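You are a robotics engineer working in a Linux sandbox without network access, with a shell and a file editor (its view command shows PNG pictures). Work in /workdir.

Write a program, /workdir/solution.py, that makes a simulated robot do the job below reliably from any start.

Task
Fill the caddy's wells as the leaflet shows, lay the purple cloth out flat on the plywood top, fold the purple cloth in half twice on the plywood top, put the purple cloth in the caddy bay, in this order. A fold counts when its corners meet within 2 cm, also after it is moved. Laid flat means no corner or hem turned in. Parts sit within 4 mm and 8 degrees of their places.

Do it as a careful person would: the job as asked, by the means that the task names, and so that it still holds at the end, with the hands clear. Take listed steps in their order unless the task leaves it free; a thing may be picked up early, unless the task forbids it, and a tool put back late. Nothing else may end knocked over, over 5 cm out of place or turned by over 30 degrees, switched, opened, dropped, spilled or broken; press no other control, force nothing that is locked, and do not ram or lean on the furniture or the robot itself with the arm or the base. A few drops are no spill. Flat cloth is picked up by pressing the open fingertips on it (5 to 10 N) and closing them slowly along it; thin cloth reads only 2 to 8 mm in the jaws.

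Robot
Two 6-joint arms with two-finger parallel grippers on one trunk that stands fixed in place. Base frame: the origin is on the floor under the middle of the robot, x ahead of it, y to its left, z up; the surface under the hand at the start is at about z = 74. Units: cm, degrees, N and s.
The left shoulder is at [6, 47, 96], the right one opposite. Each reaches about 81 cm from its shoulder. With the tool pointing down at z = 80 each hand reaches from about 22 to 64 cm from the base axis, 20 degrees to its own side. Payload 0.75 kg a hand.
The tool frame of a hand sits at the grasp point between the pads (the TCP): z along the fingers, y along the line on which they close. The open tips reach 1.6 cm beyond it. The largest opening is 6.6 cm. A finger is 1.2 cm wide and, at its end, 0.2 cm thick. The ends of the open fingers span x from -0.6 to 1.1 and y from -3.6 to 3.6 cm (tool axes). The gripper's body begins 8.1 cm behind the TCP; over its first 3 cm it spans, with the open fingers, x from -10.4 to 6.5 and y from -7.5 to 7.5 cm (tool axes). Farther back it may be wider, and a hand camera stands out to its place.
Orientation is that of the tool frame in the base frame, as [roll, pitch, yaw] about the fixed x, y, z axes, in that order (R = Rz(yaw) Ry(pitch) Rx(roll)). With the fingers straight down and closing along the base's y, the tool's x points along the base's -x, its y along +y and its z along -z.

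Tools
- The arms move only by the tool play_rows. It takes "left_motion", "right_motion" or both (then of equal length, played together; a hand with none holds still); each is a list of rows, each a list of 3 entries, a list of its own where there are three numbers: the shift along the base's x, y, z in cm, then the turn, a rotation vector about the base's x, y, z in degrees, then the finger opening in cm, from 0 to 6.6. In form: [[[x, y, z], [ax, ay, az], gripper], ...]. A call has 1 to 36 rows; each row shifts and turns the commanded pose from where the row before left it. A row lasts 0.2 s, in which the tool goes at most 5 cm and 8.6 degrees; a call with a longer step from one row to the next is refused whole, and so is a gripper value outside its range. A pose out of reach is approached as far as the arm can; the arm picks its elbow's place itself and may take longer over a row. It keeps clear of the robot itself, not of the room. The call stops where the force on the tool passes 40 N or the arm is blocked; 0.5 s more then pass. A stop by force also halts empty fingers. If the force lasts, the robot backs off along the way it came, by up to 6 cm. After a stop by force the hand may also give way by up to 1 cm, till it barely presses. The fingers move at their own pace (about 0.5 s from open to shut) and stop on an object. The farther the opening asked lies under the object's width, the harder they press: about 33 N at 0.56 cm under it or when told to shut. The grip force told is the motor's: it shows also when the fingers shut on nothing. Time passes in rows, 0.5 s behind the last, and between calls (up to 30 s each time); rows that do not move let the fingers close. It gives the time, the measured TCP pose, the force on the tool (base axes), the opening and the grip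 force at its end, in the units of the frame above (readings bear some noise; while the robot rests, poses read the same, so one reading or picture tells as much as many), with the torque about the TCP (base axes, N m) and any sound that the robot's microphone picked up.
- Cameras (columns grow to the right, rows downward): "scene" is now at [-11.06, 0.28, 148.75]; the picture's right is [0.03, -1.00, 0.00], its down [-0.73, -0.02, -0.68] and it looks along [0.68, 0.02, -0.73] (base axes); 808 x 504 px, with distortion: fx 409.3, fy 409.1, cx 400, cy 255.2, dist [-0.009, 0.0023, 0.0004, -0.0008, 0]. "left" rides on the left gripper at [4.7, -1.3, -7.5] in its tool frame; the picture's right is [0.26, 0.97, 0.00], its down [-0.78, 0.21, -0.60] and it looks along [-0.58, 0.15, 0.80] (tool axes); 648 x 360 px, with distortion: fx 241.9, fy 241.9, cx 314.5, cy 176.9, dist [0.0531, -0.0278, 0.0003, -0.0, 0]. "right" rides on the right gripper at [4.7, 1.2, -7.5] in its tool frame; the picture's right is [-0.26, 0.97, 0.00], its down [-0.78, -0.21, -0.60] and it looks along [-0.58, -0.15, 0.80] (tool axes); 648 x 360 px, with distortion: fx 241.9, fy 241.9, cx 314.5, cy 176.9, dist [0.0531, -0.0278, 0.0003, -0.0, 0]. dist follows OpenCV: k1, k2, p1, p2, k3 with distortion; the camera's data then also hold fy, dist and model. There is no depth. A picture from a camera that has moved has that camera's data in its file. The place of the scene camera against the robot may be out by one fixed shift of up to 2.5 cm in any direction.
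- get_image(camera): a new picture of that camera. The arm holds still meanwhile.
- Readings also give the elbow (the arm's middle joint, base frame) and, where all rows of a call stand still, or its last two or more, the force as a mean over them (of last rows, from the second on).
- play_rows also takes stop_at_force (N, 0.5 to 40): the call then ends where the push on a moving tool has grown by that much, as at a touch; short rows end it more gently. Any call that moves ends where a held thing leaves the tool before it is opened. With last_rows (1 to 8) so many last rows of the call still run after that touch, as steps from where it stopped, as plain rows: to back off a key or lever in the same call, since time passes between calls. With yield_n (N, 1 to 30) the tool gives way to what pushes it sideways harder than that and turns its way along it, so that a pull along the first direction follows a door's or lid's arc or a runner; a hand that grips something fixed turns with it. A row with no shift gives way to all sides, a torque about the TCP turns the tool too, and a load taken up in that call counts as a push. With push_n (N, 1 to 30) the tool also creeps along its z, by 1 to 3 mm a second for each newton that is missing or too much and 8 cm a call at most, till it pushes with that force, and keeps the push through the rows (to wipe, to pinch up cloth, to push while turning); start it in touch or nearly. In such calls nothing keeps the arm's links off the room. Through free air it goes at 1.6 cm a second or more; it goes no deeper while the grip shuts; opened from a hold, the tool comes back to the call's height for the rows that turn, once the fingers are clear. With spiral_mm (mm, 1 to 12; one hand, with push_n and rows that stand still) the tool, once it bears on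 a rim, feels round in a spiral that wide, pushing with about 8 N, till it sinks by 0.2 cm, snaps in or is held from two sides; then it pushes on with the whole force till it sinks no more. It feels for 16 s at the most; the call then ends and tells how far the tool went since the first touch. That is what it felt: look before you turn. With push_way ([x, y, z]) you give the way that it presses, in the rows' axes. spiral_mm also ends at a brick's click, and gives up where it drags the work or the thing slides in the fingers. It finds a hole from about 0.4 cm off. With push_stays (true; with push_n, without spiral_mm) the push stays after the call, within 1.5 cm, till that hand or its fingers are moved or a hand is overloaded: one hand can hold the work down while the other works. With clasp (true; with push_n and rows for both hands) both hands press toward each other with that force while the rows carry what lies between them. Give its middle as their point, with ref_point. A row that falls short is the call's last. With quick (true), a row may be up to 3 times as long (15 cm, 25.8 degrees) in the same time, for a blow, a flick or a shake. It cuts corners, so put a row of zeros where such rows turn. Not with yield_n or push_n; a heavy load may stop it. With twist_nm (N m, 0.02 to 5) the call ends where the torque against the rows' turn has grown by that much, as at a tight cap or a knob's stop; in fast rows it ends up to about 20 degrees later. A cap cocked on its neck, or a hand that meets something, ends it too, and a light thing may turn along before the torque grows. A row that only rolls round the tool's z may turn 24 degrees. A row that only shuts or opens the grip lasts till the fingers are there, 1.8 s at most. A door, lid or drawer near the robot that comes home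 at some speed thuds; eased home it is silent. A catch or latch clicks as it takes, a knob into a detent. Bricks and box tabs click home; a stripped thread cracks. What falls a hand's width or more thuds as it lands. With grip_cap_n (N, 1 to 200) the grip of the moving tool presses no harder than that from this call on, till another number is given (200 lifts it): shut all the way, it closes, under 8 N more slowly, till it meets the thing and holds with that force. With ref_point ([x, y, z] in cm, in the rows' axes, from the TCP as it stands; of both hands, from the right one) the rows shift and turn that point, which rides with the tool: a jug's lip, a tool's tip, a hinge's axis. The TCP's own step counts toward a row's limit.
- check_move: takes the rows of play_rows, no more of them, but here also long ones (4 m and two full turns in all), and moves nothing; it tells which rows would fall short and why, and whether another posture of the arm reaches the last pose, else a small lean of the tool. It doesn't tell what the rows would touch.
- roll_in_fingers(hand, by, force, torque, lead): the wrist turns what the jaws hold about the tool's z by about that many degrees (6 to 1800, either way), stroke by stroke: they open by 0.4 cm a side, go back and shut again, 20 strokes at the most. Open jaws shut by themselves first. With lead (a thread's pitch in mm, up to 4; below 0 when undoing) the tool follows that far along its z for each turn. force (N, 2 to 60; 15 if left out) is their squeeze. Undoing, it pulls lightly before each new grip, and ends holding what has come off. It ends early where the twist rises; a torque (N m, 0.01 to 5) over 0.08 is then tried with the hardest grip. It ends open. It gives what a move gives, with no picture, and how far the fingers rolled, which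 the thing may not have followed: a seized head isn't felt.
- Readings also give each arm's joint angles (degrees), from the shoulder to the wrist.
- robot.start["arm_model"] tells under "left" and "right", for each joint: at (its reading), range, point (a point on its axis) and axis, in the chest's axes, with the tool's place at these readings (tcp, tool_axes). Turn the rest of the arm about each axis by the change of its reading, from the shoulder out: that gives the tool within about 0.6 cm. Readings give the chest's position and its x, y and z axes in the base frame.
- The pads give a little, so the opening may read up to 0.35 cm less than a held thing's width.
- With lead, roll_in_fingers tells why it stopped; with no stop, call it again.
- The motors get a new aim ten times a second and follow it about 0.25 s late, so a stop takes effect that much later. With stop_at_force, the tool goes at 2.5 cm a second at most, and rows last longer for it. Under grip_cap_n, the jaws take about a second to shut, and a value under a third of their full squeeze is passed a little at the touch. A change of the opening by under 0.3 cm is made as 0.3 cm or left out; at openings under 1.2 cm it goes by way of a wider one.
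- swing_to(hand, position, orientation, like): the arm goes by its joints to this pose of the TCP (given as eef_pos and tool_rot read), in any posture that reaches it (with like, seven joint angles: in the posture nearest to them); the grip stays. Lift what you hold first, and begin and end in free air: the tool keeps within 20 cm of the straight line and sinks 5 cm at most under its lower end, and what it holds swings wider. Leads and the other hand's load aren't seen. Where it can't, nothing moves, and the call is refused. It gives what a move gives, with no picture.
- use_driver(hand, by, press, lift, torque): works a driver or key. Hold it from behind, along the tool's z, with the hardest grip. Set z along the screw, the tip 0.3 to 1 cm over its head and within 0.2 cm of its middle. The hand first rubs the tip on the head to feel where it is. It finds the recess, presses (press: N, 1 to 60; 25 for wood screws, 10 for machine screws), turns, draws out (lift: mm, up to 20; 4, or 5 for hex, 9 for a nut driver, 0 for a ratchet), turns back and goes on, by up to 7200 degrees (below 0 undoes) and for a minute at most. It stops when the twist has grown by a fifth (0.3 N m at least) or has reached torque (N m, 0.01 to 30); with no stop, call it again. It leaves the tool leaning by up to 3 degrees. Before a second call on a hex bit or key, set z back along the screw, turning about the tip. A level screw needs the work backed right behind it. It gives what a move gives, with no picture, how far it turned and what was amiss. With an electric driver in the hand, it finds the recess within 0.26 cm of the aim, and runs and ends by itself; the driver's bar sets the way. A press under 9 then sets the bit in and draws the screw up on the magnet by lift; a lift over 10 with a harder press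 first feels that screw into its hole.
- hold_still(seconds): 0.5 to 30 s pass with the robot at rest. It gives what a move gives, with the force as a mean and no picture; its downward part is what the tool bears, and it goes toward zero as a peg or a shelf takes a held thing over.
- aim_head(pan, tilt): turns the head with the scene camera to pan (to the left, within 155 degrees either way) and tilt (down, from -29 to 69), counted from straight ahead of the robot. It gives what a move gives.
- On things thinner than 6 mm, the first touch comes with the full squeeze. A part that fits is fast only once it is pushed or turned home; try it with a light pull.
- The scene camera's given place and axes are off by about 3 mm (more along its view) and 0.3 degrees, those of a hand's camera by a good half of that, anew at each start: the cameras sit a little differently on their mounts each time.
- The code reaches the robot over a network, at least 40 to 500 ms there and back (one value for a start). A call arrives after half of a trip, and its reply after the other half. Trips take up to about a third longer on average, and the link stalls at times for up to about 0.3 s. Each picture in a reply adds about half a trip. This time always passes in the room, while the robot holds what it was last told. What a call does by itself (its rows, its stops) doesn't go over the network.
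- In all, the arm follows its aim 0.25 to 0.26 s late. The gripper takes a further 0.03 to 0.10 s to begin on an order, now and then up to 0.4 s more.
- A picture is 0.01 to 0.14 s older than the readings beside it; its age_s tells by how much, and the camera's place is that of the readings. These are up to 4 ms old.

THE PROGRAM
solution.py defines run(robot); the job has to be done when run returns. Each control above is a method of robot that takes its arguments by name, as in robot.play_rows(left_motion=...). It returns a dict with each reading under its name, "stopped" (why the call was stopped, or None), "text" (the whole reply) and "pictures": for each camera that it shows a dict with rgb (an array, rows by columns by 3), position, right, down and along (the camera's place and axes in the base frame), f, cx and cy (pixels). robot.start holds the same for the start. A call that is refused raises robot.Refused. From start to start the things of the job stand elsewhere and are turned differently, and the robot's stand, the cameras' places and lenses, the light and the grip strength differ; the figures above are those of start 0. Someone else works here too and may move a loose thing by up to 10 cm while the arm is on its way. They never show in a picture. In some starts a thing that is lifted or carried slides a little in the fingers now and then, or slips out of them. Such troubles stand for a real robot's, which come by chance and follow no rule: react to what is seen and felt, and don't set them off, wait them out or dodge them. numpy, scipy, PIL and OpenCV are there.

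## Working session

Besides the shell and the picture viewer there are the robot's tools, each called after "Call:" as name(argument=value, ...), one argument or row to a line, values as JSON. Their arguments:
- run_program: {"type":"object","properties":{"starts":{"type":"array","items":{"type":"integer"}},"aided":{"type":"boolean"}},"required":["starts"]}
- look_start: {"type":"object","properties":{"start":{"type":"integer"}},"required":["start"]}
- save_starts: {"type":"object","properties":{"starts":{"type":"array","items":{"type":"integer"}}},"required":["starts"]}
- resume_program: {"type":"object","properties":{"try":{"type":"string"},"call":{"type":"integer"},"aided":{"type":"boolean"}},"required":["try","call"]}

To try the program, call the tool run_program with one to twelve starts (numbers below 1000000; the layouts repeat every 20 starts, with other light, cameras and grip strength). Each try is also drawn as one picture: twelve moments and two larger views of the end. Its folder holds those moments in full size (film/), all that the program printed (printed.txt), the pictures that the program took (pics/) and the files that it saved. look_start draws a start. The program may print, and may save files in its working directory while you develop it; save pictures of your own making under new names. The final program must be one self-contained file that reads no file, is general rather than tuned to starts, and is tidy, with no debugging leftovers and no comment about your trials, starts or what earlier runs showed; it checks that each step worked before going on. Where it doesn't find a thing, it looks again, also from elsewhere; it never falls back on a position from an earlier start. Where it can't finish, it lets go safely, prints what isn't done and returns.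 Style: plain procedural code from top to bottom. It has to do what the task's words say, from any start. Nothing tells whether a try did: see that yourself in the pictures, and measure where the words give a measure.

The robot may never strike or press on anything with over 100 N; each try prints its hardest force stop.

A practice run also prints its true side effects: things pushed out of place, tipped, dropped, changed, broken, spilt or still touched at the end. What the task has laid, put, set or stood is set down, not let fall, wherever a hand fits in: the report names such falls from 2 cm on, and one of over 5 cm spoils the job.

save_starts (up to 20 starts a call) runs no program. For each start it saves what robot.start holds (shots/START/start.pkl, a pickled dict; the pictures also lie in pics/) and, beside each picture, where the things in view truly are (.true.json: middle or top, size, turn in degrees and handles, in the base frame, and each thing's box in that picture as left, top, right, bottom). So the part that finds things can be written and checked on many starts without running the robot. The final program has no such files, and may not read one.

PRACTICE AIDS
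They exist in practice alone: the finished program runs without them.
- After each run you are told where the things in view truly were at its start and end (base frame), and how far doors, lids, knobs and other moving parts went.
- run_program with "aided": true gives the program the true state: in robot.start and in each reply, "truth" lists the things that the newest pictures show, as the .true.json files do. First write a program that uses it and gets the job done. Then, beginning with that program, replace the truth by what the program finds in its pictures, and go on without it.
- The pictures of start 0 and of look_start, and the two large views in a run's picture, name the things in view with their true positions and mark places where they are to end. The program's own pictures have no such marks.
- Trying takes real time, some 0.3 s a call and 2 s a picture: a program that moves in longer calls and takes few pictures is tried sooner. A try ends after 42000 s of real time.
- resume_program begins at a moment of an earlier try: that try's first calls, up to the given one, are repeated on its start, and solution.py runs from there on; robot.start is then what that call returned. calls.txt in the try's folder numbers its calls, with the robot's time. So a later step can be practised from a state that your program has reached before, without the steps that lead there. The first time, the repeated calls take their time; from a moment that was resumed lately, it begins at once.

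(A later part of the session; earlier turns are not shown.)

```bash
cd /workdir && cat src/fold.py src/dev.py exp_k2.py
```

```text
# --------------------------------------------------------- folding the cloth

# A cloth pinched on its line of symmetry hangs folded in half, and stays so when it is drawn out along the top.
HALF = CLOTH_SIDE / 2
SIDES = {"left": 1, "right": -1}
# The way of the fingertips in such a lay: how far short of its end, and how high.
LAYING = ((22, 15), (20, 10.5), (13, 7.5), (3.5, 3.4), (1.0, 2.2), (0, 1.0))


def hem_pinches(job, middle, yaw):
    """For each hand the cost and the orientation of a pinch at the middle of the hem on its side."""
    return {hand: pinch_rot(job, hand, middle + direction(yaw + 90) * side * (HALF - 1.5), yaw + 90, (0, -8, 8, -16))
            for hand, side in SIDES.items()}


def place_cost(job, middle, yaw):
    corners = np.c_[box_corners(middle, yaw, (CLOTH_SIDE, CLOTH_SIDE)), [job["table"]] * 4]
    hem = np.linspace(corners[2], corners[3], 12)
    return (sum(cost for cost, _ in hem_pinches(job, middle, yaw).values()) + 0.3 * abs(yaw)
            + 3 * max(0, near_edge(job) - corners[:, 0].min()) ** 2 + 0.5 * max(0, job["top"][:, 0].min() + 1 - corners[:, 0].min())
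            + 20 * max(0, 1 - caddy_distance(job, hem).min()))


def folding_place(job):
    """The middle and yaw at which the flat cloth is best reached by both hands, with a little room for error, and its cost."""
    first = np.array([near_edge(job) - 1, caddy_point(job["caddy"], 0, CADDY_HALF[1], 0)[1]]) + HALF
    costs = {(x, y): place_cost(job, first + (x, y), 0) for x in range(-1, 11) for y in range(1, 8)}
    spots = [(np.mean([costs[x + dx, y + dy] for dx in (-1, 0, 1) for dy in (-1, 0, 1)]), x, y) for x in range(10) for y in range(2, 7)]
    _, x, y = min(spots)
    return first + (x, y), 0.0, costs[x, y]


def ready_to_fold(job, middle, yaw, goal):
    cost = place_cost(job, middle, yaw)
    note("place", middle - goal[0], yaw, cost, goal[2])
    return cost < goal[2] + 9


def edge_along(points, axis, expected, across, span):
    """Where on an axis an edge lies, read within span of a place across it, from the points nearest to that; nan if it isn't seen."""
    off = np.abs(points[:, 1 - axis] - across)
    near = np.flatnonzero((np.abs(points[:, axis] - expected) < 2.0) & (off < span))
    return np.median(points[near[np.argsort(off[near])[:32]], axis]) if len(near) >= 8 else np.nan


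def hem_middle(job, hand, middle, yaw, rot, length):
    """The place for this hand's pinch, between the near and the far hem as its own camera sees them; None if it doesn't."""
    side = SIDES[hand]
    outline, seen = close_outline(job, hand, middle + direction(yaw + 90) * (1.5 + side * 11.5), 28, rot)
    points = turned(outline[seen] - middle, -yaw)
    near, far = (edge_along(points, 0, end * length / 2, side * 10, 16) for end in (-1, 1))
    hems = np.array([edge_along(points, 1, side * HALF, end * 6, 6) for end in (-1, 1)])
    note("hem", hand, near, far, hems, "width", far - near)
    if not (np.isfinite(far - near) and np.isfinite(hems).any()):
        return None
    return middle + turned([(near + far) / 2 + job["v"]["bias1"], np.nanmean(hems) - side * (1.1 + 1.2 * abs(rot[2, 0]))], yaw)


def fold_once(job, middle, yaw):
    """Fold the flat cloth in half with both hands. Gives whether they held it to the end."""
    rots = {hand: rot for hand, (_, rot) in hem_pinches(job, middle, yaw).items()}
    raise_ridge(job, {hand: tip_pose(job, middle + direction(yaw + 90) * side * (HALF - 1.4 - 1.2 * abs(rots[hand][2, 0])), 0, rots[hand])
                      for hand, side in SIDES.items()})
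    _flaps(job, "ridge 1", HANDS, yaw)  # DEV
    spots = {hand: hem_middle(job, hand, middle, yaw, rots[hand], CLOTH_SIDE - 2) for hand in ("right", "left")}
    held = all(spot is not None for spot in spots.values())
    if held:
        _spots(job, spots)  # DEV
        touch_down(job, {hand: tip_pose(job, spots[hand], 0, rots[hand]) for hand in HANDS}, job["v"]["open1"], 0.12)
        held = gather(job, HANDS, job["v"]["force1"])
        _flaps(job, "gathered 1", HANDS, yaw, True)  # DEV
    if held:
        spots = {hand: (spots[hand] + fingertips(job, hand)[:2]) / 2 for hand in HANDS}
        line = spots["left"] - spots["right"]
        centre, half = (spots["left"] + spots["right"]) / 2, np.linalg.norm(line) / 2 + 0.15
        end = np.array([max(NEAREST_X + 2.5 + abs(rots["right"][2, 0]), near_edge(job) + 2.5), centre[1] + 1])
        stops = [(centre, heading(line), 5.5), (centre, heading(line), 15)] + [(end + [short, 0], 90, height) for short, height in LAYING]
        paths = {hand: [reaching_pose(job, hand, xy + side * half * direction(along), height, rot_z(along - heading(line)) @ rots[hand])
                        for xy, along, height in stops] for hand, side in SIDES.items()}
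        held = carry(job, {hand: path[:1] for hand, path in paths.items()}, step=2, rest=1)
        _flaps(job, "tent 1", HANDS, yaw)  # DEV
        held = held and carry(job, {hand: path[1:4] for hand, path in paths.items()}, step=2.8, rest=1)
        _flaps(job, "hang 1", HANDS, 0)  # DEV
        held = held and carry(job, {hand: path[4:] for hand, path in paths.items()}, step=2.2, rest=1)
        _flaps(job, "laid 1", HANDS, 0)  # DEV
    let_go(job, HANDS, 0.8 * direction(180), 2.0)
    park(job, "right")
    return held


def folded_box(outline):
    """Middle, yaw (within 45 degrees) and the sides along x and y of the rectangle that fits the outline."""
    yaw = wrap(cv2.minAreaRect(outline.astype(np.float32))[2], 90)
    low, high = np.percentile(turned(outline, -yaw), [4, 96], axis=0)
    return turned((low + high) / 2, yaw), yaw, high - low


def bay_middle(job):
    return caddy_point(job["caddy"], (BAY_END + WALL - CADDY_HALF[0]) / 2, 0, 0)[:2]


def fold_again(job, middle, yaw):
    """Fold the strip in half with the left hand, and leave it beside the bay. Gives whether the hand held it to the end."""
    rot = pinch_rot(job, "left", middle, yaw)[1]
    cross_to(job, "left", tip_pose(job, middle, 7, rot), PINCH_OPENING)
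    raise_ridge(job, {"left": tip_pose(job, middle, 0.3, rot)})
    _flaps(job, "ridge 2", ["left"], yaw)  # DEV
    outline, seen = close_outline(job, "left", middle + 4 * direction(yaw), 27, rot)
    points = turned(outline[seen] - middle, -yaw)
    right, left = (edge_along(points, 1, end * (HALF - 1), 2, 6) for end in (-1, 1))
    hems = edge_along(points, 0, HALF / 2, 0, 12)
    note("strip", right, left, hems)
    if not np.isfinite(left + right + hems):
        return False
    spot = middle + turned([hems - job["v"]["inset2"], (right + left) / 2 + job["v"]["bias2"]], yaw)
    _spots(job, {"left": spot})  # DEV
    touch_down(job, {"left": tip_pose(job, spot, 0.3, rot)}, job["v"]["open2"], 0.12)
    held = gather(job, ["left"], job["v"]["force2"])
    _flaps(job, "gathered 2", ["left"], yaw, True)  # DEV
    end = np.array([max(bay_middle(job)[0] - 3.5, NEAREST_X + 3), bay_middle(job)[1] + CADDY_HALF[1] + 7.5])
    path = [reaching_pose(job, "left", spot, 15, rot)]
    path += [reaching_pose(job, "left", end + [0, 1.1 * short], height, tool_rot(0)) for short, height in LAYING]
    held = held and carry(job, {"left": path[:3]}, step=2.8, rest=1)
    _flaps(job, "hang 2", ["left"], 0, True)  # DEV
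    held = held and carry(job, {"left": path[3:]}, step=2.2, rest=1)
    _flaps(job, "laid 2", ["left"], 0, True)  # DEV
    let_go(job, ["left"], 0.8 * direction(-90), 2.5)
    return held


def carrying_hand(job, spot, yaw, end):
    """The hand that best reaches both the folded cloth and the far side of the bay, and the orientation of its pinch."""
    choices = []
    for hand, lean, tilt in [(hand, job["v"]["lean3"] + more, tilt) for hand in HANDS for more in (0, 4, 8, 12, 16) for tilt in range(-16, 25, 4)]:
        rot = rot_z(yaw) @ rot_x(lean) @ tool_rot(0, tilt)
        last = reaching_pose(job, hand, end, 2, tool_rot(job["caddy"]["yaw"]))
        cost = (awkwardness(job, hand, tip_pose(job, spot, 3 * rot[2, 1], rot), job["v"]["open3"]) + awkwardness(job, hand, last, 3.5)
                + awkwardness(job, hand, tip_pose(job, spot + direction(yaw + 90) * (0.7 + 2.5 * job["v"]["drift3"]), 0.3, rot), 0)
                + 0.5 * (lean + abs(tilt)) + 0.3 * math.degrees(math.acos(min(1, -last[1][2, 2]))))
        choices.append((cost, hand, rot, lean, tilt))
    note("carrier", [min((round(c[0], 1), c[1], c[3], c[4]) for c in choices if c[1] == h) for h in HANDS])
    return min(choices, key=lambda choice: choice[0])[1:3]


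def put_in_bay(job, middle, yaw, size):
    """Take the folded cloth by its last fold and draw it over the wall into the bay. Gives whether the hand held it to the end."""
    bay, inward = bay_middle(job), direction(job["caddy"]["yaw"] - 90)
    opening = job["v"]["open3"]
    hand, rot = carrying_hand(job, middle + turned([0, opening / 2 - 0.8 - size[1] / 2], yaw), yaw, bay + 5 * inward)
    outline, seen = close_outline(job, hand, middle + turned([3, -size[1] / 2 + 1], yaw), 24, rot)
    points = turned(outline[seen] - middle, -yaw)
    fold = edge_along(points, 1, -size[1] / 2, 0, 6)
    note("square", fold, size)
    held = bool(np.isfinite(fold))
    if held:
        spot = middle + turned([0, fold + opening / 2 - 0.8], yaw)
        touch_down(job, {hand: tip_pose(job, spot, max(opening / 2 * rot[2, 1], 0.4), rot)}, opening, 0.3)
        _flaps(job, "over 3", [hand], yaw, True)  # DEV
        drift = at_height(direction(yaw + 90) * job["v"]["drift3"] * opening / 2, -max(opening / 2 * rot[2, 1] - 0.5, 0))
        held = gather(job, [hand], job["v"]["force3"], 0.0, drift)
        _flaps(job, "gathered 3", [hand], yaw, True)  # DEV
        level = tool_rot(job["caddy"]["yaw"])
        path = [reaching_pose(job, hand, fingertips(job, hand)[:2], job["v"]["high3"] - 1, rot)]
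        path += [reaching_pose(job, hand, bay + far * inward, height, level) for far, height in ((-9, job["v"]["high3"]), (-3, 7.5), (4, 4.5), (5, 1.8))]
        held = held and carry(job, {hand: path[:2]}, step=2.2)
        _flaps(job, "lifted 3", [hand], 0)  # DEV
        held = held and carry(job, {hand: path[2:]}, step=2.2, rest=1)
        _flaps(job, "laid 3", [hand], 0, True)  # DEV
        let_go(job, [hand], 0.3 * inward, 3.0)
    _closeups(job, hand, bay, 0, "bay")  # DEV
    park(job, hand)
    return held


# DEV-ONLY
import pickle as _pickle, time as _time
_REC = []
_T0 = _time.time()
_LOG = [None]
DEV_LIMIT = 380


def note(*a):
    if _LOG[0] is None:
        _LOG[0] = open('log.txt', 'a')
    t = _REC[-1]['t'] if _REC else 0
    print('[%d %.0f %.0f]' % (len([r for r in _REC if r['name'] != 'start']), t, _time.time() - _T0),
          *[np.round(x, 2).tolist() if isinstance(x, (np.ndarray, float, np.floating)) else x for x in a], file=_LOG[0], flush=True)


class _Spy:
    def __init__(self, robot):
        self._r = robot
        self.start = robot.start
        self.Refused = robot.Refused
        self.truth = {}
        self._f = open('rec.pkl', 'wb')
        self._keep('start', {}, robot.start)

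    def _keep(self, name, k, r):
        d = {a: b for a, b in r.items() if a != 'pictures'}
        d['pictures'] = {c: {a: b for a, b in p.items() if a != 'rgb'} for c, p in (r.get('pictures') or {}).items()}
        rec = dict(name=name, args=k, reply=d, t=r.get('t', _REC[-1]['t'] if _REC else 0), real=_time.time() - _T0)
        for t in r.get('truth') or []:
            self.truth[t['name']] = t
        _REC.append(rec)
        _pickle.dump(rec, self._f)
        self._f.flush()

    def __getattr__(self, name):
        fn = getattr(self._r, name)

        def call(**k):
            r = fn(**k)
            self._keep(name, k, r)
            return r
        return call


_NAMES = {'tin': 'wax tin', 'blue': 'pocket lube can', 'green': 'tyre sealant bottle', 'red': 'chrome polish bottle', 'teal': 'visor spray bottle', 'orange': 'touch-up paint bottle', 'white': 'spare bulb case'}


def _shift(job):
    if 'shift' not in job:
        T = job['robot'].truth
        if 'care kit caddy' not in T: return np.zeros(3)
        job['shift'] = job['caddy']['pos'] - at_height(T['care kit caddy']['centre'], 74)
    return job['shift']


def part_error(job, name, pos, rot):
    t = job['robot'].truth.get(_NAMES[name])
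    if not t: return None
    return (pos + rot[:, 2] * PARTS[name][-1][2] / 2 - _shift(job) - t['centre']).round(2).tolist(), t['tilt'], round(wrap(heading(rot[:, 0]) - t['yaw'] - 90, part_symmetry(name) or 1e-3))


def well_error(job, name):
    T = job['robot'].truth
    if _NAMES[name] not in T or 'care kit caddy' not in T: return None
    t, c = T[_NAMES[name]], T['care kit caddy']
    local = rot_z(-c['yaw'] - 90) @ (np.array(t['centre']) - c['centre']) - [*WELLS[name][0], PARTS[name][-1][2] / 2 - 1.1]
    return local.round(2).tolist(), t['tilt'], round(wrap(t['yaw'] - c['yaw'], part_symmetry(name) or 1e-3)), 'caddy', c['centre'][:2], c['yaw']


_LAYOUTS = {0: [45.9, 27.6], 1: [45.6, 29.3], 2: [45.5, 37.0], 3: [39.1, 26.7], 4: [45.1, 33.6], 5: [37.9, 32.3], 6: [42.4, 11.0], 7: [36.8, 22.0], 8: [52.5, 27.5], 9: [46.6, 23.2], 10: [47.3, 30.5], 11: [46.6, 36.1], 12: [46.9, 21.9], 13: [53.2, 22.3], 14: [48.6, 28.3], 15: [36.0, 13.9], 16: [48.1, 30.4], 17: [47.9, 20.8], 18: [43.3, 26.2], 19: [51.8, 28.7]}


def _layout(job):
    t = job['robot'].truth.get('purple cloth')
    return min(_LAYOUTS, key=lambda k: np.linalg.norm(np.subtract(_LAYOUTS[k], t['centre'][:2]))) if t else 0


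def _corners(job):
    t = job['robot'].truth.get('purple cloth')
    return None if not t else np.array(t['own_corners']) + _shift(job)


def _see(job, share, span, idle):
    c = _corners(job)
    if c is None: return note('SEE', share, span, idle)
    t = job['robot'].truth['purple cloth']
    note('SEE', share, span, idle, 'open', t['lies_open'], 'top', t['top_z'], c.round(1), 'sides', np.linalg.norm(c - np.roll(c, 1, 0), axis=1).round(1))


def _spots(job, spots):
    c = _corners(job)
    if c is None: return
    for h, s in spots.items():
        d = np.linalg.norm(c[:, :2] - s, axis=1)
        note('SPOT', h, s, 'to corners', d.round(2))


def _gaps(job, tag):
    c = _corners(job)
    if c is None: return
    note('GAPS', tag, [round(float(np.linalg.norm(c[i] - c[j])), 1) for i, j in ((0, 1), (2, 3), (0, 3), (1, 2), (0, 2), (1, 3))], c.round(1), 'top', job['robot'].truth['purple cloth']['top_z'])


def _peek(job, tag, hands=()):
    for h in hands: hand_look(job, h)
    scene_look(job)
    _gaps(job, tag)
    note('PEEK', tag, [(h, fingertips(job, h).round(1).tolist(), job[h]['opening']) for h in HANDS])


def _closeups(job, hand, xy, yaw, tag):
    rot = pinch_rot(job, hand, xy, yaw, range(0, 360, 15))[1]
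    close_outline(job, hand, xy, 22, rot)
    _gaps(job, tag)


def _flaps(job, tag, hands, yaw, look=False):
    if look:
        for h in hands: hand_look(job, h)
        scene_look(job)
    c = _corners(job)
    if c is None: return
    for h in hands:
        tip = fingertips(job, h)
        local = np.c_[turned(c[:, :2] - tip[:2], -yaw), c[:, 2] - 74.1]
        near = np.argsort(np.linalg.norm(local[:, :2], axis=1))[:2] if len(hands) > 1 else range(4)
        note('FLAPS', tag, h, 'tip', tip.round(1), 'hold', job[h]['opening'], ' '.join('%s%s' % ('ABCD'[k], local[k].round(1).tolist()) for k in sorted(near)), 'top', job['robot'].truth['purple cloth']['top_z'])


DEV_LIMIT = 380
BASE = dict(lift=3.5, force0=12, shut0=3.5, open1=6.0, force1=12, bias1=0.5, inset2=7.4, open2=6.0, force2=12, bias2=0.3,
            open3=6.0, lean3=6, drift3=0.0, force3=8, high3=9)
VARIANTS = [dict(),
            dict(lift=6, shut0=2.5, open1=5.0, open2=5.0, open3=5.0, drift3=1.0, lean3=8),
            dict(force0=16, force1=16, force2=16, open3=5.0, lean3=16, drift3=1.0, force3=4),
            dict(lift=6, force0=8, force1=8, force2=8, shut0=2.5, open3=5.0, force3=12)]


def run(robot):
    robot = _Spy(robot)
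    job = new_job(robot)
    layout = _layout(job)
    job['v'] = BASE | VARIANTS[[0, 1, 2, 3, 4, 6, 8, 10, 12, 15, 16, 17, 5, 7, 9, 11, 13, 14, 18, 19].index(layout) % 4]
    note('LAYOUT', layout, job['v'])
    move_together(job, {h: [(PARK[h], tool_rot(0))] for h in HANDS}, step=4.8, turn=8)
    find_caddy(job)
    if robot.truth: _shift(job)
    calibrate(job, 'right')
    park(job, 'right')
    calibrate(job, 'left')
    job['seated'] = set(PARTS)
    goal = folding_place(job)
    note('GOAL', goal, bay_middle(job))
    flat = lay_flat(job, goal)
    note('FLAT', flat)
    if flat is None: return
    _gaps(job, 'flat')
    held = fold_once(job, *flat)
    box = folded_box(look_at_cloth(job))
    note('FOLD1', held, box); _gaps(job, 'fold1')
    if not held or abs(box[2][0] - 15) > 4: return
    held = fold_again(job, *box[:2])
    _closeups(job, 'left', bay_middle(job) + [0, 25], 0, 'fold2')
    box = folded_box(look_at_cloth(job))
    note('FOLD2', held, box); _gaps(job, 'fold2')
    if not held: return
    held = put_in_bay(job, *box)
    box = folded_box(look_at_cloth(job))
    note('BAY', held, box, bay_middle(job)); _gaps(job, 'bay')
```

```bash
cd /workdir && cat src/base.py src/motion.py
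```

```text
import functools
import math

import cv2
import numpy as np
from scipy import ndimage
from scipy.optimize import least_squares
from scipy.spatial.transform import Rotation

# ---------------------------------------------------------------- geometry

TOOL_DOWN = np.diag([-1.0, 1.0, -1.0])
MIRROR = np.diag([1.0, -1.0, 1.0])
UP = np.array([0.0, 0.0, 1.0])


def rot_x(deg):
    c, s = math.cos(math.radians(deg)), math.sin(math.radians(deg))
    return np.array([[1, 0, 0], [0, c, -s], [0, s, c]])


def rot_y(deg):
    c, s = math.cos(math.radians(deg)), math.sin(math.radians(deg))
    return np.array([[c, 0, s], [0, 1, 0], [-s, 0, c]])


def rot_z(deg):
    c, s = math.cos(math.radians(deg)), math.sin(math.radians(deg))
    return np.array([[c, -s, 0], [s, c, 0], [0, 0, 1]])


def rot_vec(deg):
    """Rotation matrix of a rotation vector given in degrees."""
    return cv2.Rodrigues(np.radians(np.asarray(deg, float)))[0]


def vec_rot(matrix):
    """Rotation vector, in degrees, of a rotation matrix."""
    return Rotation.from_matrix(matrix).as_rotvec(degrees=True)


def tool_rot(azimuth, tilt=0.0):
    """Tool orientation: fingers down, leaning by tilt toward azimuth, closing across it."""
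    return rot_z(azimuth) @ rot_y(-tilt) @ TOOL_DOWN


def wrap(deg, period=360.0):
    return (deg + period / 2) % period - period / 2


def heading(vector):
    return math.degrees(math.atan2(vector[1], vector[0]))


def direction(deg):
    return np.array([math.cos(math.radians(deg)), math.sin(math.radians(deg))])


def unit(vector):
    vector = np.asarray(vector, float)
    return vector / max(np.linalg.norm(vector), 1e-9)


def at_height(xy, z):
    return np.array([xy[0], xy[1], z], float)


def turned(points, deg):
    return np.asarray(points, float) @ rot_z(deg)[:2, :2].T


def box_corners(middle, yaw, size):
    return middle + turned(np.array([[1, 1], [-1, 1], [-1, -1], [1, -1]]) * np.asarray(size) / 2, yaw)


def lattice(*ranges):
    """All combinations of the given coordinates, one point to a row."""
    return np.stack(np.meshgrid(*ranges, indexing="ij"), -1).reshape(-1, len(ranges)).astype(float)


def box_distance(points, low, high):
    """Signed distance from points to the box between two corners."""
    gaps = np.maximum(np.subtract(low, points), np.subtract(points, high))
    return np.linalg.norm(np.maximum(gaps, 0), axis=-1) + np.minimum(gaps.max(-1), 0)


# -------------------------------------------------------------- kinematics

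SHOULDER = {"left": np.array([6.0, 47.0, 96.0]), "right": np.array([6.0, -47.0, 96.0])}
UPPER_ARM, FOREARM, HAND_LENGTH, ELBOW_OFFSET = 30.594, 30.0, 20.0, 11.31
JOINT_LOW = np.array([-100.0, -70.0, 33.0, -115.0, 14.0, -168.0])
JOINT_HIGH = np.array([100.0, 66.0, 165.0, 115.0, 120.0, 168.0])
TOOL_IN_WRIST = np.array([[0.0, 0.0, 1.0], [0.0, 1.0, 0.0], [-1.0, 0.0, 0.0]])


def arm_points(hand, q):
    """Elbow, wrist, TCP and tool orientation for the six joint angles."""
    waist = rot_z(q[0])
    elbow = waist @ rot_y(q[1] + ELBOW_OFFSET)[:, 2] * UPPER_ARM
    forearm = waist @ rot_y(q[1] + q[2] - 90)
    wrist = elbow + forearm[:, 0] * FOREARM
    rot = forearm @ rot_x(q[3]) @ rot_y(q[4]) @ rot_x(q[5]) @ TOOL_IN_WRIST
    points = np.array([elbow, wrist, wrist + rot[:, 2] * HAND_LENGTH])
    if hand == "left":
        points, rot = points @ MIRROR, MIRROR @ rot @ MIRROR
    return points + SHOULDER[hand], rot


def forward(hand, q):
    points, rot = arm_points(hand, q)
    return points[2], rot


def inverse(hand, pos, rot):
    """Joint angles of the elbow-up, wrist-bent-down posture; out of reach, the arm comes out straight."""
    wrist = pos - rot[:, 2] * HAND_LENGTH - SHOULDER[hand]
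    if hand == "left":
        wrist, rot = MIRROR @ wrist, MIRROR @ rot @ MIRROR
    reach = math.sqrt(wrist @ wrist)
    waist = heading(wrist)
    rise = math.degrees(math.asin(wrist[2] / reach))
    reach = min(max(reach, 2.0), UPPER_ARM + FOREARM - 1e-6)
    at_shoulder = math.degrees(math.acos((UPPER_ARM ** 2 + reach ** 2 - FOREARM ** 2) / (2 * UPPER_ARM * reach)))
    at_wrist = math.degrees(math.acos((FOREARM ** 2 + reach ** 2 - UPPER_ARM ** 2) / (2 * FOREARM * reach)))
    shoulder = 90 - rise - at_shoulder - ELBOW_OFFSET
    dip = at_wrist - rise
    m = (rot_z(waist) @ rot_y(dip)).T @ rot @ TOOL_IN_WRIST.T
    return np.array([waist, shoulder, dip + 90 - shoulder,
                     math.degrees(math.atan2(m[1, 0], -m[2, 0])),
                     math.degrees(math.acos(min(1.0, max(-1.0, m[0, 0])))),
                     math.degrees(math.atan2(m[0, 1], m[0, 2]))])


def reading(reply, hand):
    """TCP position and orientation as the motors read them."""
    rot = Rotation.from_euler("xyz", reply[hand + "_tool_rot"], degrees=True).as_matrix()
    return np.array(reply[hand + "_eef_pos"], float), rot


def joint_margin(q):
    """Degrees left to the nearest bound of the joints' comfortable range."""
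    return float(min(np.min(q - JOINT_LOW), np.min(JOINT_HIGH - q)))


# An arm's errors: six joint zeros, shift and lean of its foot, three link lengths, shift and turn of its camera.
ERROR_SPREAD = np.array([0.9, 0.5, 0.5, 2.5, 2.5, 2.5, 1.5, 1.5, 0.5, 0.35, 0.35,
                         0.15, 0.15, 0.12, 0.1, 0.1, 0.1, 0.15, 0.15, 0.15])


def true_pose(hand, errors, q):
    """Where the tool truly is when the motors read the joint angles q."""
    (elbow, wrist, tcp), rot = arm_points(hand, q + errors[:6])
    foot = SHOULDER[hand]
    tcp = tcp + errors[11] * (elbow - foot) / UPPER_ARM + errors[12] * (wrist - elbow) / FOREARM + errors[13] * rot[:, 2]
    lean = rot_x(errors[9]) @ rot_y(errors[10])
    return foot + lean @ (tcp - foot) + errors[6:9], lean @ rot


def joints_for(hand, errors, pos, rot):
    """The joint readings at which the tool truly has this pose."""
    lean = rot_x(errors[9]) @ rot_y(errors[10])
    rot = lean.T @ rot
    pos = SHOULDER[hand] + lean.T @ (pos - errors[6:9] - SHOULDER[hand]) - errors[13] * rot[:, 2]
    (elbow, wrist, _), _ = arm_points(hand, inverse(hand, pos, rot))
    pos = pos - errors[11] * (elbow - SHOULDER[hand]) / UPPER_ARM - errors[12] * (wrist - elbow) / FOREARM
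    return inverse(hand, pos, rot) - errors[:6]


def true_camera(hand, errors, q, mount):
    """True place and axes of the hand's camera."""
    pos, rot = true_pose(hand, errors, q)
    return pos + rot @ (mount[0] + errors[14:17]), mount[1] @ (rot @ rot_vec(errors[17:20])).T


def fit_errors(hand, errors, mount, sightings):
    """The arm's errors that best explain where its camera was found to be."""
    def misses(values):
        parts = [values / ERROR_SPREAD]
        for q, pos, axes, weight in sightings:
            cam_pos, cam_axes = true_camera(hand, values, q, mount)
            turn = np.degrees(cv2.Rodrigues(cam_axes.T @ axes)[0].ravel())
            parts.append(weight @ np.r_[cam_pos - pos, turn])
        return np.concatenate(parts)

    for _ in range(3):
        now = misses(errors)
        slopes = np.stack([(misses(errors + 1e-4 * e) - now) / 1e-4 for e in np.eye(len(errors))], 1)
        errors = errors - np.linalg.lstsq(slopes, now, rcond=None)[0]
    return errors, np.linalg.norm(misses(errors)[len(errors):].reshape(-1, 6), axis=1)


# ------------------------------------------------------------------ moving

HANDS = ("left", "right")
PARK = {"left": np.array([28.0, 58.0, 106.0]), "right": np.array([28.0, -62.0, 106.0])}
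FULL_OPEN, LONGEST_REACH = 6.6, 59.6
TIP = np.array([0.65, 0.0, 1.55])


def take_readings(job, reply):
    for hand in HANDS:
        pos, rot = reading(reply, hand)
        job[hand].update(read=(pos, rot), q=inverse(hand, pos, rot), opening=reply[hand + "_opening"],
                         force=np.array(reply[hand + "_contact_force"], float))
    job["time"] = reply["t"]


def new_job(robot):
    job = {"robot": robot, "table": 74.0, "light": {}, "loose": {}, "seated": set(), "leaflet": None}
    for hand in HANDS:
        pos, rot = reading(robot.start, hand)
        cam = camera_of(robot.start["pictures"][hand])
        job[hand] = {"grip": FULL_OPEN, "errors": np.zeros(len(ERROR_SPREAD)), "sightings": [],
                     "mount": (rot.T @ (cam["pos"] - pos), cam["axes"] @ rot)}
    take_readings(job, robot.start)
    for hand in HANDS:
        forget_command(job, hand)
    return job


def tool_pose(job, hand):
    return true_pose(hand, job[hand]["errors"], job[hand]["q"])


def aimed_pose(job, hand):
    return true_pose(hand, job[hand]["errors"], inverse(hand, *job[hand]["aim"]))


def joints_at(job, hand, pos, rot):
    return joints_for(hand, job[hand]["errors"], np.asarray(pos, float), rot)


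def joint_lead(q, slack):
    """How far beyond q the joints must be told to go, against their load and their friction; slack is the way each last turned."""
    dip, roll, bend = np.radians([q[1] + q[2] - 90, q[3], q[4]])
    on_elbow = 1.2 * np.cos(dip) + 0.23 * (np.cos(dip) * np.cos(bend) - np.sin(dip) * np.sin(bend) * np.cos(roll))
    on_shoulder = 0.68 * math.sin(math.radians(q[1] + ELBOW_OFFSET)) + on_elbow / 3
    return slack * [0.12, 0.12 + 0.72 * abs(on_shoulder), 0.32, 0.1, 0.15, 0.15] - [0, 1.3 * on_shoulder, 0.39 * on_elbow, 0, 0, 0]


def forget_command(job, hand):
    """Take the arm to be told to stay where it is, as it is after a stop."""
    arm, slack = job[hand], np.array([0.0, 1, 1, 0, 0, 0])
    arm.update(aim=arm["read"], slack=slack, lead=joint_lead(arm["q"], slack))


def led_rows(arm, hand, rows, moving):
    """The rows to send so that the arm follows the given ones, each with the arm's state after it.

    A move gets one more row in front, which takes up the joints' friction."""
    aims = [arm["aim"]]
    for shift, turn, _ in rows:
        aims.append((aims[-1][0] + shift, rot_vec(turn) @ aims[-1][1]))
    joints = np.array([inverse(hand, *aim) for aim in aims])
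    steps = [(k + 1, joints[k + 1] - joints[k], row[2]) for k, row in enumerate(rows)]
    slack, lead = arm["slack"], arm["lead"]
    command = forward(hand, joints[0] + lead)
    sent = []
    for k, turning, grip in [(0, *steps[0][1:])] * moving + steps:
        slack = np.clip(slack + turning / 0.05, -1, 1)
        lacking = (joint_lead(joints[k], slack) - lead) * moving
        for share in (1.0, 0.6, 0.3, 0.0):
            pos, rot = forward(hand, joints[k] + lead + share * lacking)
            shift, turn = pos - command[0], vec_rot(rot @ command[1].T)
            excess = max(np.linalg.norm(shift) / 4.97, np.linalg.norm(turn) / 8.55, 1.0)
            if excess == 1.0:
                break
        lead, command = lead + share * lacking, (pos, rot)
        sent.append(([(shift / excess).round(4).tolist(), (turn / excess).round(4).tolist(), float(grip)],
                     {"aim": aims[k], "slack": slack, "lead": lead, "grip": grip}))
    return sent


def play_together(job, motions, **options):
    """Play rows on one or both hands and keep track of where they are aimed. Gives why it stopped early, or None."""
    moving = any(np.any(shift) or np.any(turn) for rows in motions.values() for shift, turn, _ in rows)
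    sent = {hand: led_rows(job[hand], hand, rows, moving) for hand, rows in motions.items()}
    for first in range(0, len(next(iter(sent.values()))), 36):
        chunks = {hand: steps[first:first + 36] for hand, steps in sent.items()}
        reply = job["robot"].play_rows(**options, **{hand + "_motion": [row for row, _ in steps] for hand, steps in chunks.items()})
        take_readings(job, reply)
        job["text"] = reply["text"]  # DEV
        stopped = reply["stopped"] or ("out of reach" if "out of reach" in reply["text"] else None)
        for hand, steps in chunks.items():
            arm = job[hand]
            arm.update(steps[-1][1])
            if "push_n" in options:
                arm["aim"] = (at_height(arm["aim"][0], arm["read"][0][2]), arm["aim"][1])
            if stopped or np.linalg.norm(arm["aim"][0] - arm["read"][0]) > 6.0:
                if not stopped: note("ASTRAY", hand, arm["aim"][0], arm["read"][0])  # DEV
                forget_command(job, hand)
        if stopped:
            note("STOPPED", list(motions), stopped[:90], [(tool_pose(job, h)[0].round(1), job[h]["force"]) for h in motions])
            return stopped
    return None


def play(job, hand, rows, **options):
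    return play_together(job, {hand: rows}, **options)


def still_rows(grip, count):
    return [(np.zeros(3), np.zeros(3), grip)] * count


def leg_poses(hand, start_q, goal_q, count):
    """Poses along a straight line of the TCP, the tool turning as the joints would, kept within the arm's reach."""
    start, goal = forward(hand, start_q)[0], forward(hand, goal_q)[0]
    poses = []
    for share in np.arange(1, count + 1) / count:
        rot = forward(hand, start_q + (goal_q - start_q) * share)[1]
        pos = start + (goal - start) * share
        wrist = pos - rot[:, 2] * HAND_LENGTH - SHOULDER[hand]
        poses.append((pos - unit(wrist) * max(0.0, np.linalg.norm(wrist) - LONGEST_REACH), rot))
    return poses


def leg_rows(hand, aim, goal_q, count, grip):
    poses = [aim] + leg_poses(hand, inverse(hand, *aim), goal_q, count)
    return [(b[0] - a[0], vec_rot(b[1] @ a[1].T), grip) for a, b in zip(poses, poses[1:])], poses[-1]


def move_together(job, paths, grips=None, step=4.0, turn=7.5, rest=0, **options):
    """Take one or both tools through lists of true poses, leg by leg, with at most step cm and turn degrees a row."""
    grips = {hand: job[hand]["grip"] for hand in paths} | (grips or {})
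    aims = {hand: job[hand]["aim"] for hand in paths}
    motions = {hand: [] for hand in paths}
    for goals in zip(*paths.values()):
        joints = {hand: joints_at(job, hand, *goal) for hand, goal in zip(paths, goals)}
        count = 1
        while True:
            legs = {hand: leg_rows(hand, aims[hand], joints[hand], count, grips[hand]) for hand in paths}
            excess = max(max(np.linalg.norm(shift) / step, np.linalg.norm(swing) / turn)
                         for rows, _ in legs.values() for shift, swing, _ in rows)
            if excess <= 1.0 or count > 200:
                break
            count = max(count + 1, int(count * excess))
        for hand, (rows, aim) in legs.items():
            motions[hand] += rows
            aims[hand] = aim
    return play_together(job, {hand: rows + still_rows(grips[hand], rest) for hand, rows in motions.items()}, **options)


def move(job, hand, poses, grip=None, **options):
    return move_together(job, {hand: poses}, None if grip is None else {hand: grip}, **options)


def set_grip(job, hand, grip, rows=2, **options):
    return play(job, hand, still_rows(grip, rows), **options)


def resync(job, hands, gain=1.0):
    """Count further moves from where the resting hands have got to, which takes out their lag."""
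    for hand in hands:
        (pos, rot), (read_pos, read_rot) = job[hand]["aim"], job[hand]["read"]
        job[hand]["aim"] = (pos + gain * (read_pos - pos), rot_vec(gain * vec_rot(read_rot @ rot.T)) @ rot)


def arrive(job, poses, tolerance, tries=3, **options):
    """Bring the hands to these poses, correcting until they are within tolerance of them in the level."""
    for _ in range(tries):
        stopped = move_together(job, {hand: [pose] for hand, pose in poses.items()}, rest=2, **options)
        miss = max(np.linalg.norm((tool_pose(job, hand)[0] - pose[0])[:2]) for hand, pose in poses.items())
        note("arrive", [(tool_pose(job, hand)[0] - pose[0]).round(2).tolist() for hand, pose in poses.items()])
        resync(job, poses, 0.8)
        if miss < tolerance or stopped:
            break
    return miss


def raised(pose, height):
    return pose[0] + height * UP, pose[1]


def backed(pose, distance):
    return pose[0] - distance * pose[1][:, 2], pose[1]


def run_up(job, hand, pose, onward):
    """A pose short of this one, from which every joint arrives turning the way that it will go on."""
    q = joints_at(job, hand, *pose)
    way = joints_at(job, hand, *onward) - q
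    return true_pose(hand, job[hand]["errors"], q - np.where(way > -0.05, 1, -1) * np.maximum(np.abs(way), 0.4))


def withdraw(job, hand, poses, step=2.5):
    """Take the hand out into free air, and make sure that it has got there."""
    move(job, hand, poses, step=step, rest=2)
    short = np.linalg.norm(aimed_pose(job, hand)[0] - tool_pose(job, hand)[0])
    note("withdrawn", tool_pose(job, hand)[0] - aimed_pose(job, hand)[0])
    resync(job, [hand])
    if short > 0.6:
        move(job, hand, poses[-1:], rest=1)


def joint_path(job, hand, start, goal):
    """Poses from start to goal along which every joint turns evenly."""
    first, last = joints_at(job, hand, *start), joints_at(job, hand, *goal)
    probes = [forward(hand, first + (last - first) * share) for share in np.linspace(0, 1, 9)]
    count = max(max(np.linalg.norm(b[0] - a[0]) / 4.2, np.linalg.norm(vec_rot(b[1] @ a[1].T)) / 7.6)
                for a, b in zip(probes, probes[1:])) * 8
    shares = np.linspace(0, 1, int(count) + 2)[1:]
    return [true_pose(hand, job[hand]["errors"], first + (last - first) * share) for share in shares]


def path_clearance(job, poses, points, without=None):
    placed = np.array([pos + points @ rot.T for pos, rot in poses])
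    return np.minimum(clearance(job, placed, without), ground_clearance(job, placed)).min(1)


def path_margin(job, poses, points, without):
    """By how much a path keeps its distance from things: 2 cm, or less near its ends if they lie nearer."""
    poses = poses[:1] + [pose for a, b in zip(poses, poses[1:]) for pose in (((a[0] + b[0]) / 2, a[1]), b)]
    room = path_clearance(job, poses, points, without)
    places = np.array([pos for pos, _ in poses])
    wanted = [room[end] + 0.15 * np.linalg.norm(places - places[end], axis=1) for end in (0, -1)]
    return np.min(room + 0.15 - np.minimum(np.minimum(*wanted), 2.0))


def cross_to(job, hand, goal, grip=None, load=None, rest=0):
    """Take the hand to goal through free air, round or over what is in the way; load is a held part and its pose."""
    points = hand_points(job[hand]["opening"] if load else FULL_OPEN)
    if load:
        points = np.vstack([points] + [load[1] + piece_corners(piece) @ load[2].T for piece in PARTS[load[0]]])
    start = aimed_pose(job, hand)
    halfway = true_pose(hand, job[hand]["errors"], (joints_at(job, hand, *start) + joints_at(job, hand, *goal)) / 2)
    best = (-np.inf,)
    for back, up, ends in ((0, 0, 0), (0, 2, 0), (0, 3, 2), (5, 3, 0), (4, 8, 4), (10, 4, 0), (10, 10, 7), (16, 8, 3)):
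        middle = (np.maximum(halfway[0] + [-back, 0, up], [24, -np.inf, 0]), halfway[1])
        stops = [start] + [raised(start, ends)] * (ends > 0) + [middle] * (up > 0) + [raised(goal, ends)] * (ends > 0) + [goal]
        poses = [pose for a, b in zip(stops, stops[1:]) for pose in joint_path(job, hand, a, b)]
        margin = path_margin(job, [start] + poses, points, load and load[0]) - 0.01 * (back + up + ends)
        best = max(best, (margin, poses), key=lambda choice: choice[0])
        if margin > -0.05:
            break
    if up: note("cross", hand, back, up, best[0])  # DEV
    return move(job, hand, best[1], grip, step=4.8, turn=8.3, rest=rest)


def park(job, hand):
    pose = aimed_pose(job, hand)
    if pose[0][2] < job["table"] + 12:
        move(job, hand, [backed(pose, 3), raised(backed(pose, 6), job["table"] + 8 - pose[0][2])])
    cross_to(job, hand, (PARK[hand], tool_rot(0)))


def hand_look(job, hand):
    """A new picture from the hand's camera, placed by what is known of the arm's errors."""
    arm = job[hand]
    cam = camera_of(job["robot"].get_image(camera=hand)["pictures"][hand])
    rot = cam["axes"].T @ arm["mount"][1]
    pos = cam["pos"] - rot @ arm["mount"][0]
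    arm.update(read=(pos, rot), q=inverse(hand, pos, rot))
    cam.update(hidden=finger_mask(cam, pos, rot, arm["opening"]), q=arm["q"], hand=hand, light=job["light"].get(hand))
    return placed_camera(job, cam)


def placed_camera(job, cam):
    arm = job[cam["hand"]]
    pos, axes = true_camera(cam["hand"], arm["errors"], cam["q"], arm["mount"])
    return dict(cam, pos=pos, axes=axes)


def scene_look(job):
    cam = camera_of(job["robot"].get_image(camera="scene")["pictures"]["scene"])
    return dict(moved(cam, job["scene_error"]), light=job["light"].get("scene"))


def viewing_pose(job, hand, target, distance, rot):
    """The tool pose at which the hand's camera sees target clear of the fingers."""
    eye = job[hand]["mount"][0]
    return np.asarray(target, float) - rot @ (unit([-0.3, -0.08 * eye[1], 0.95]) * distance + eye), rot
```

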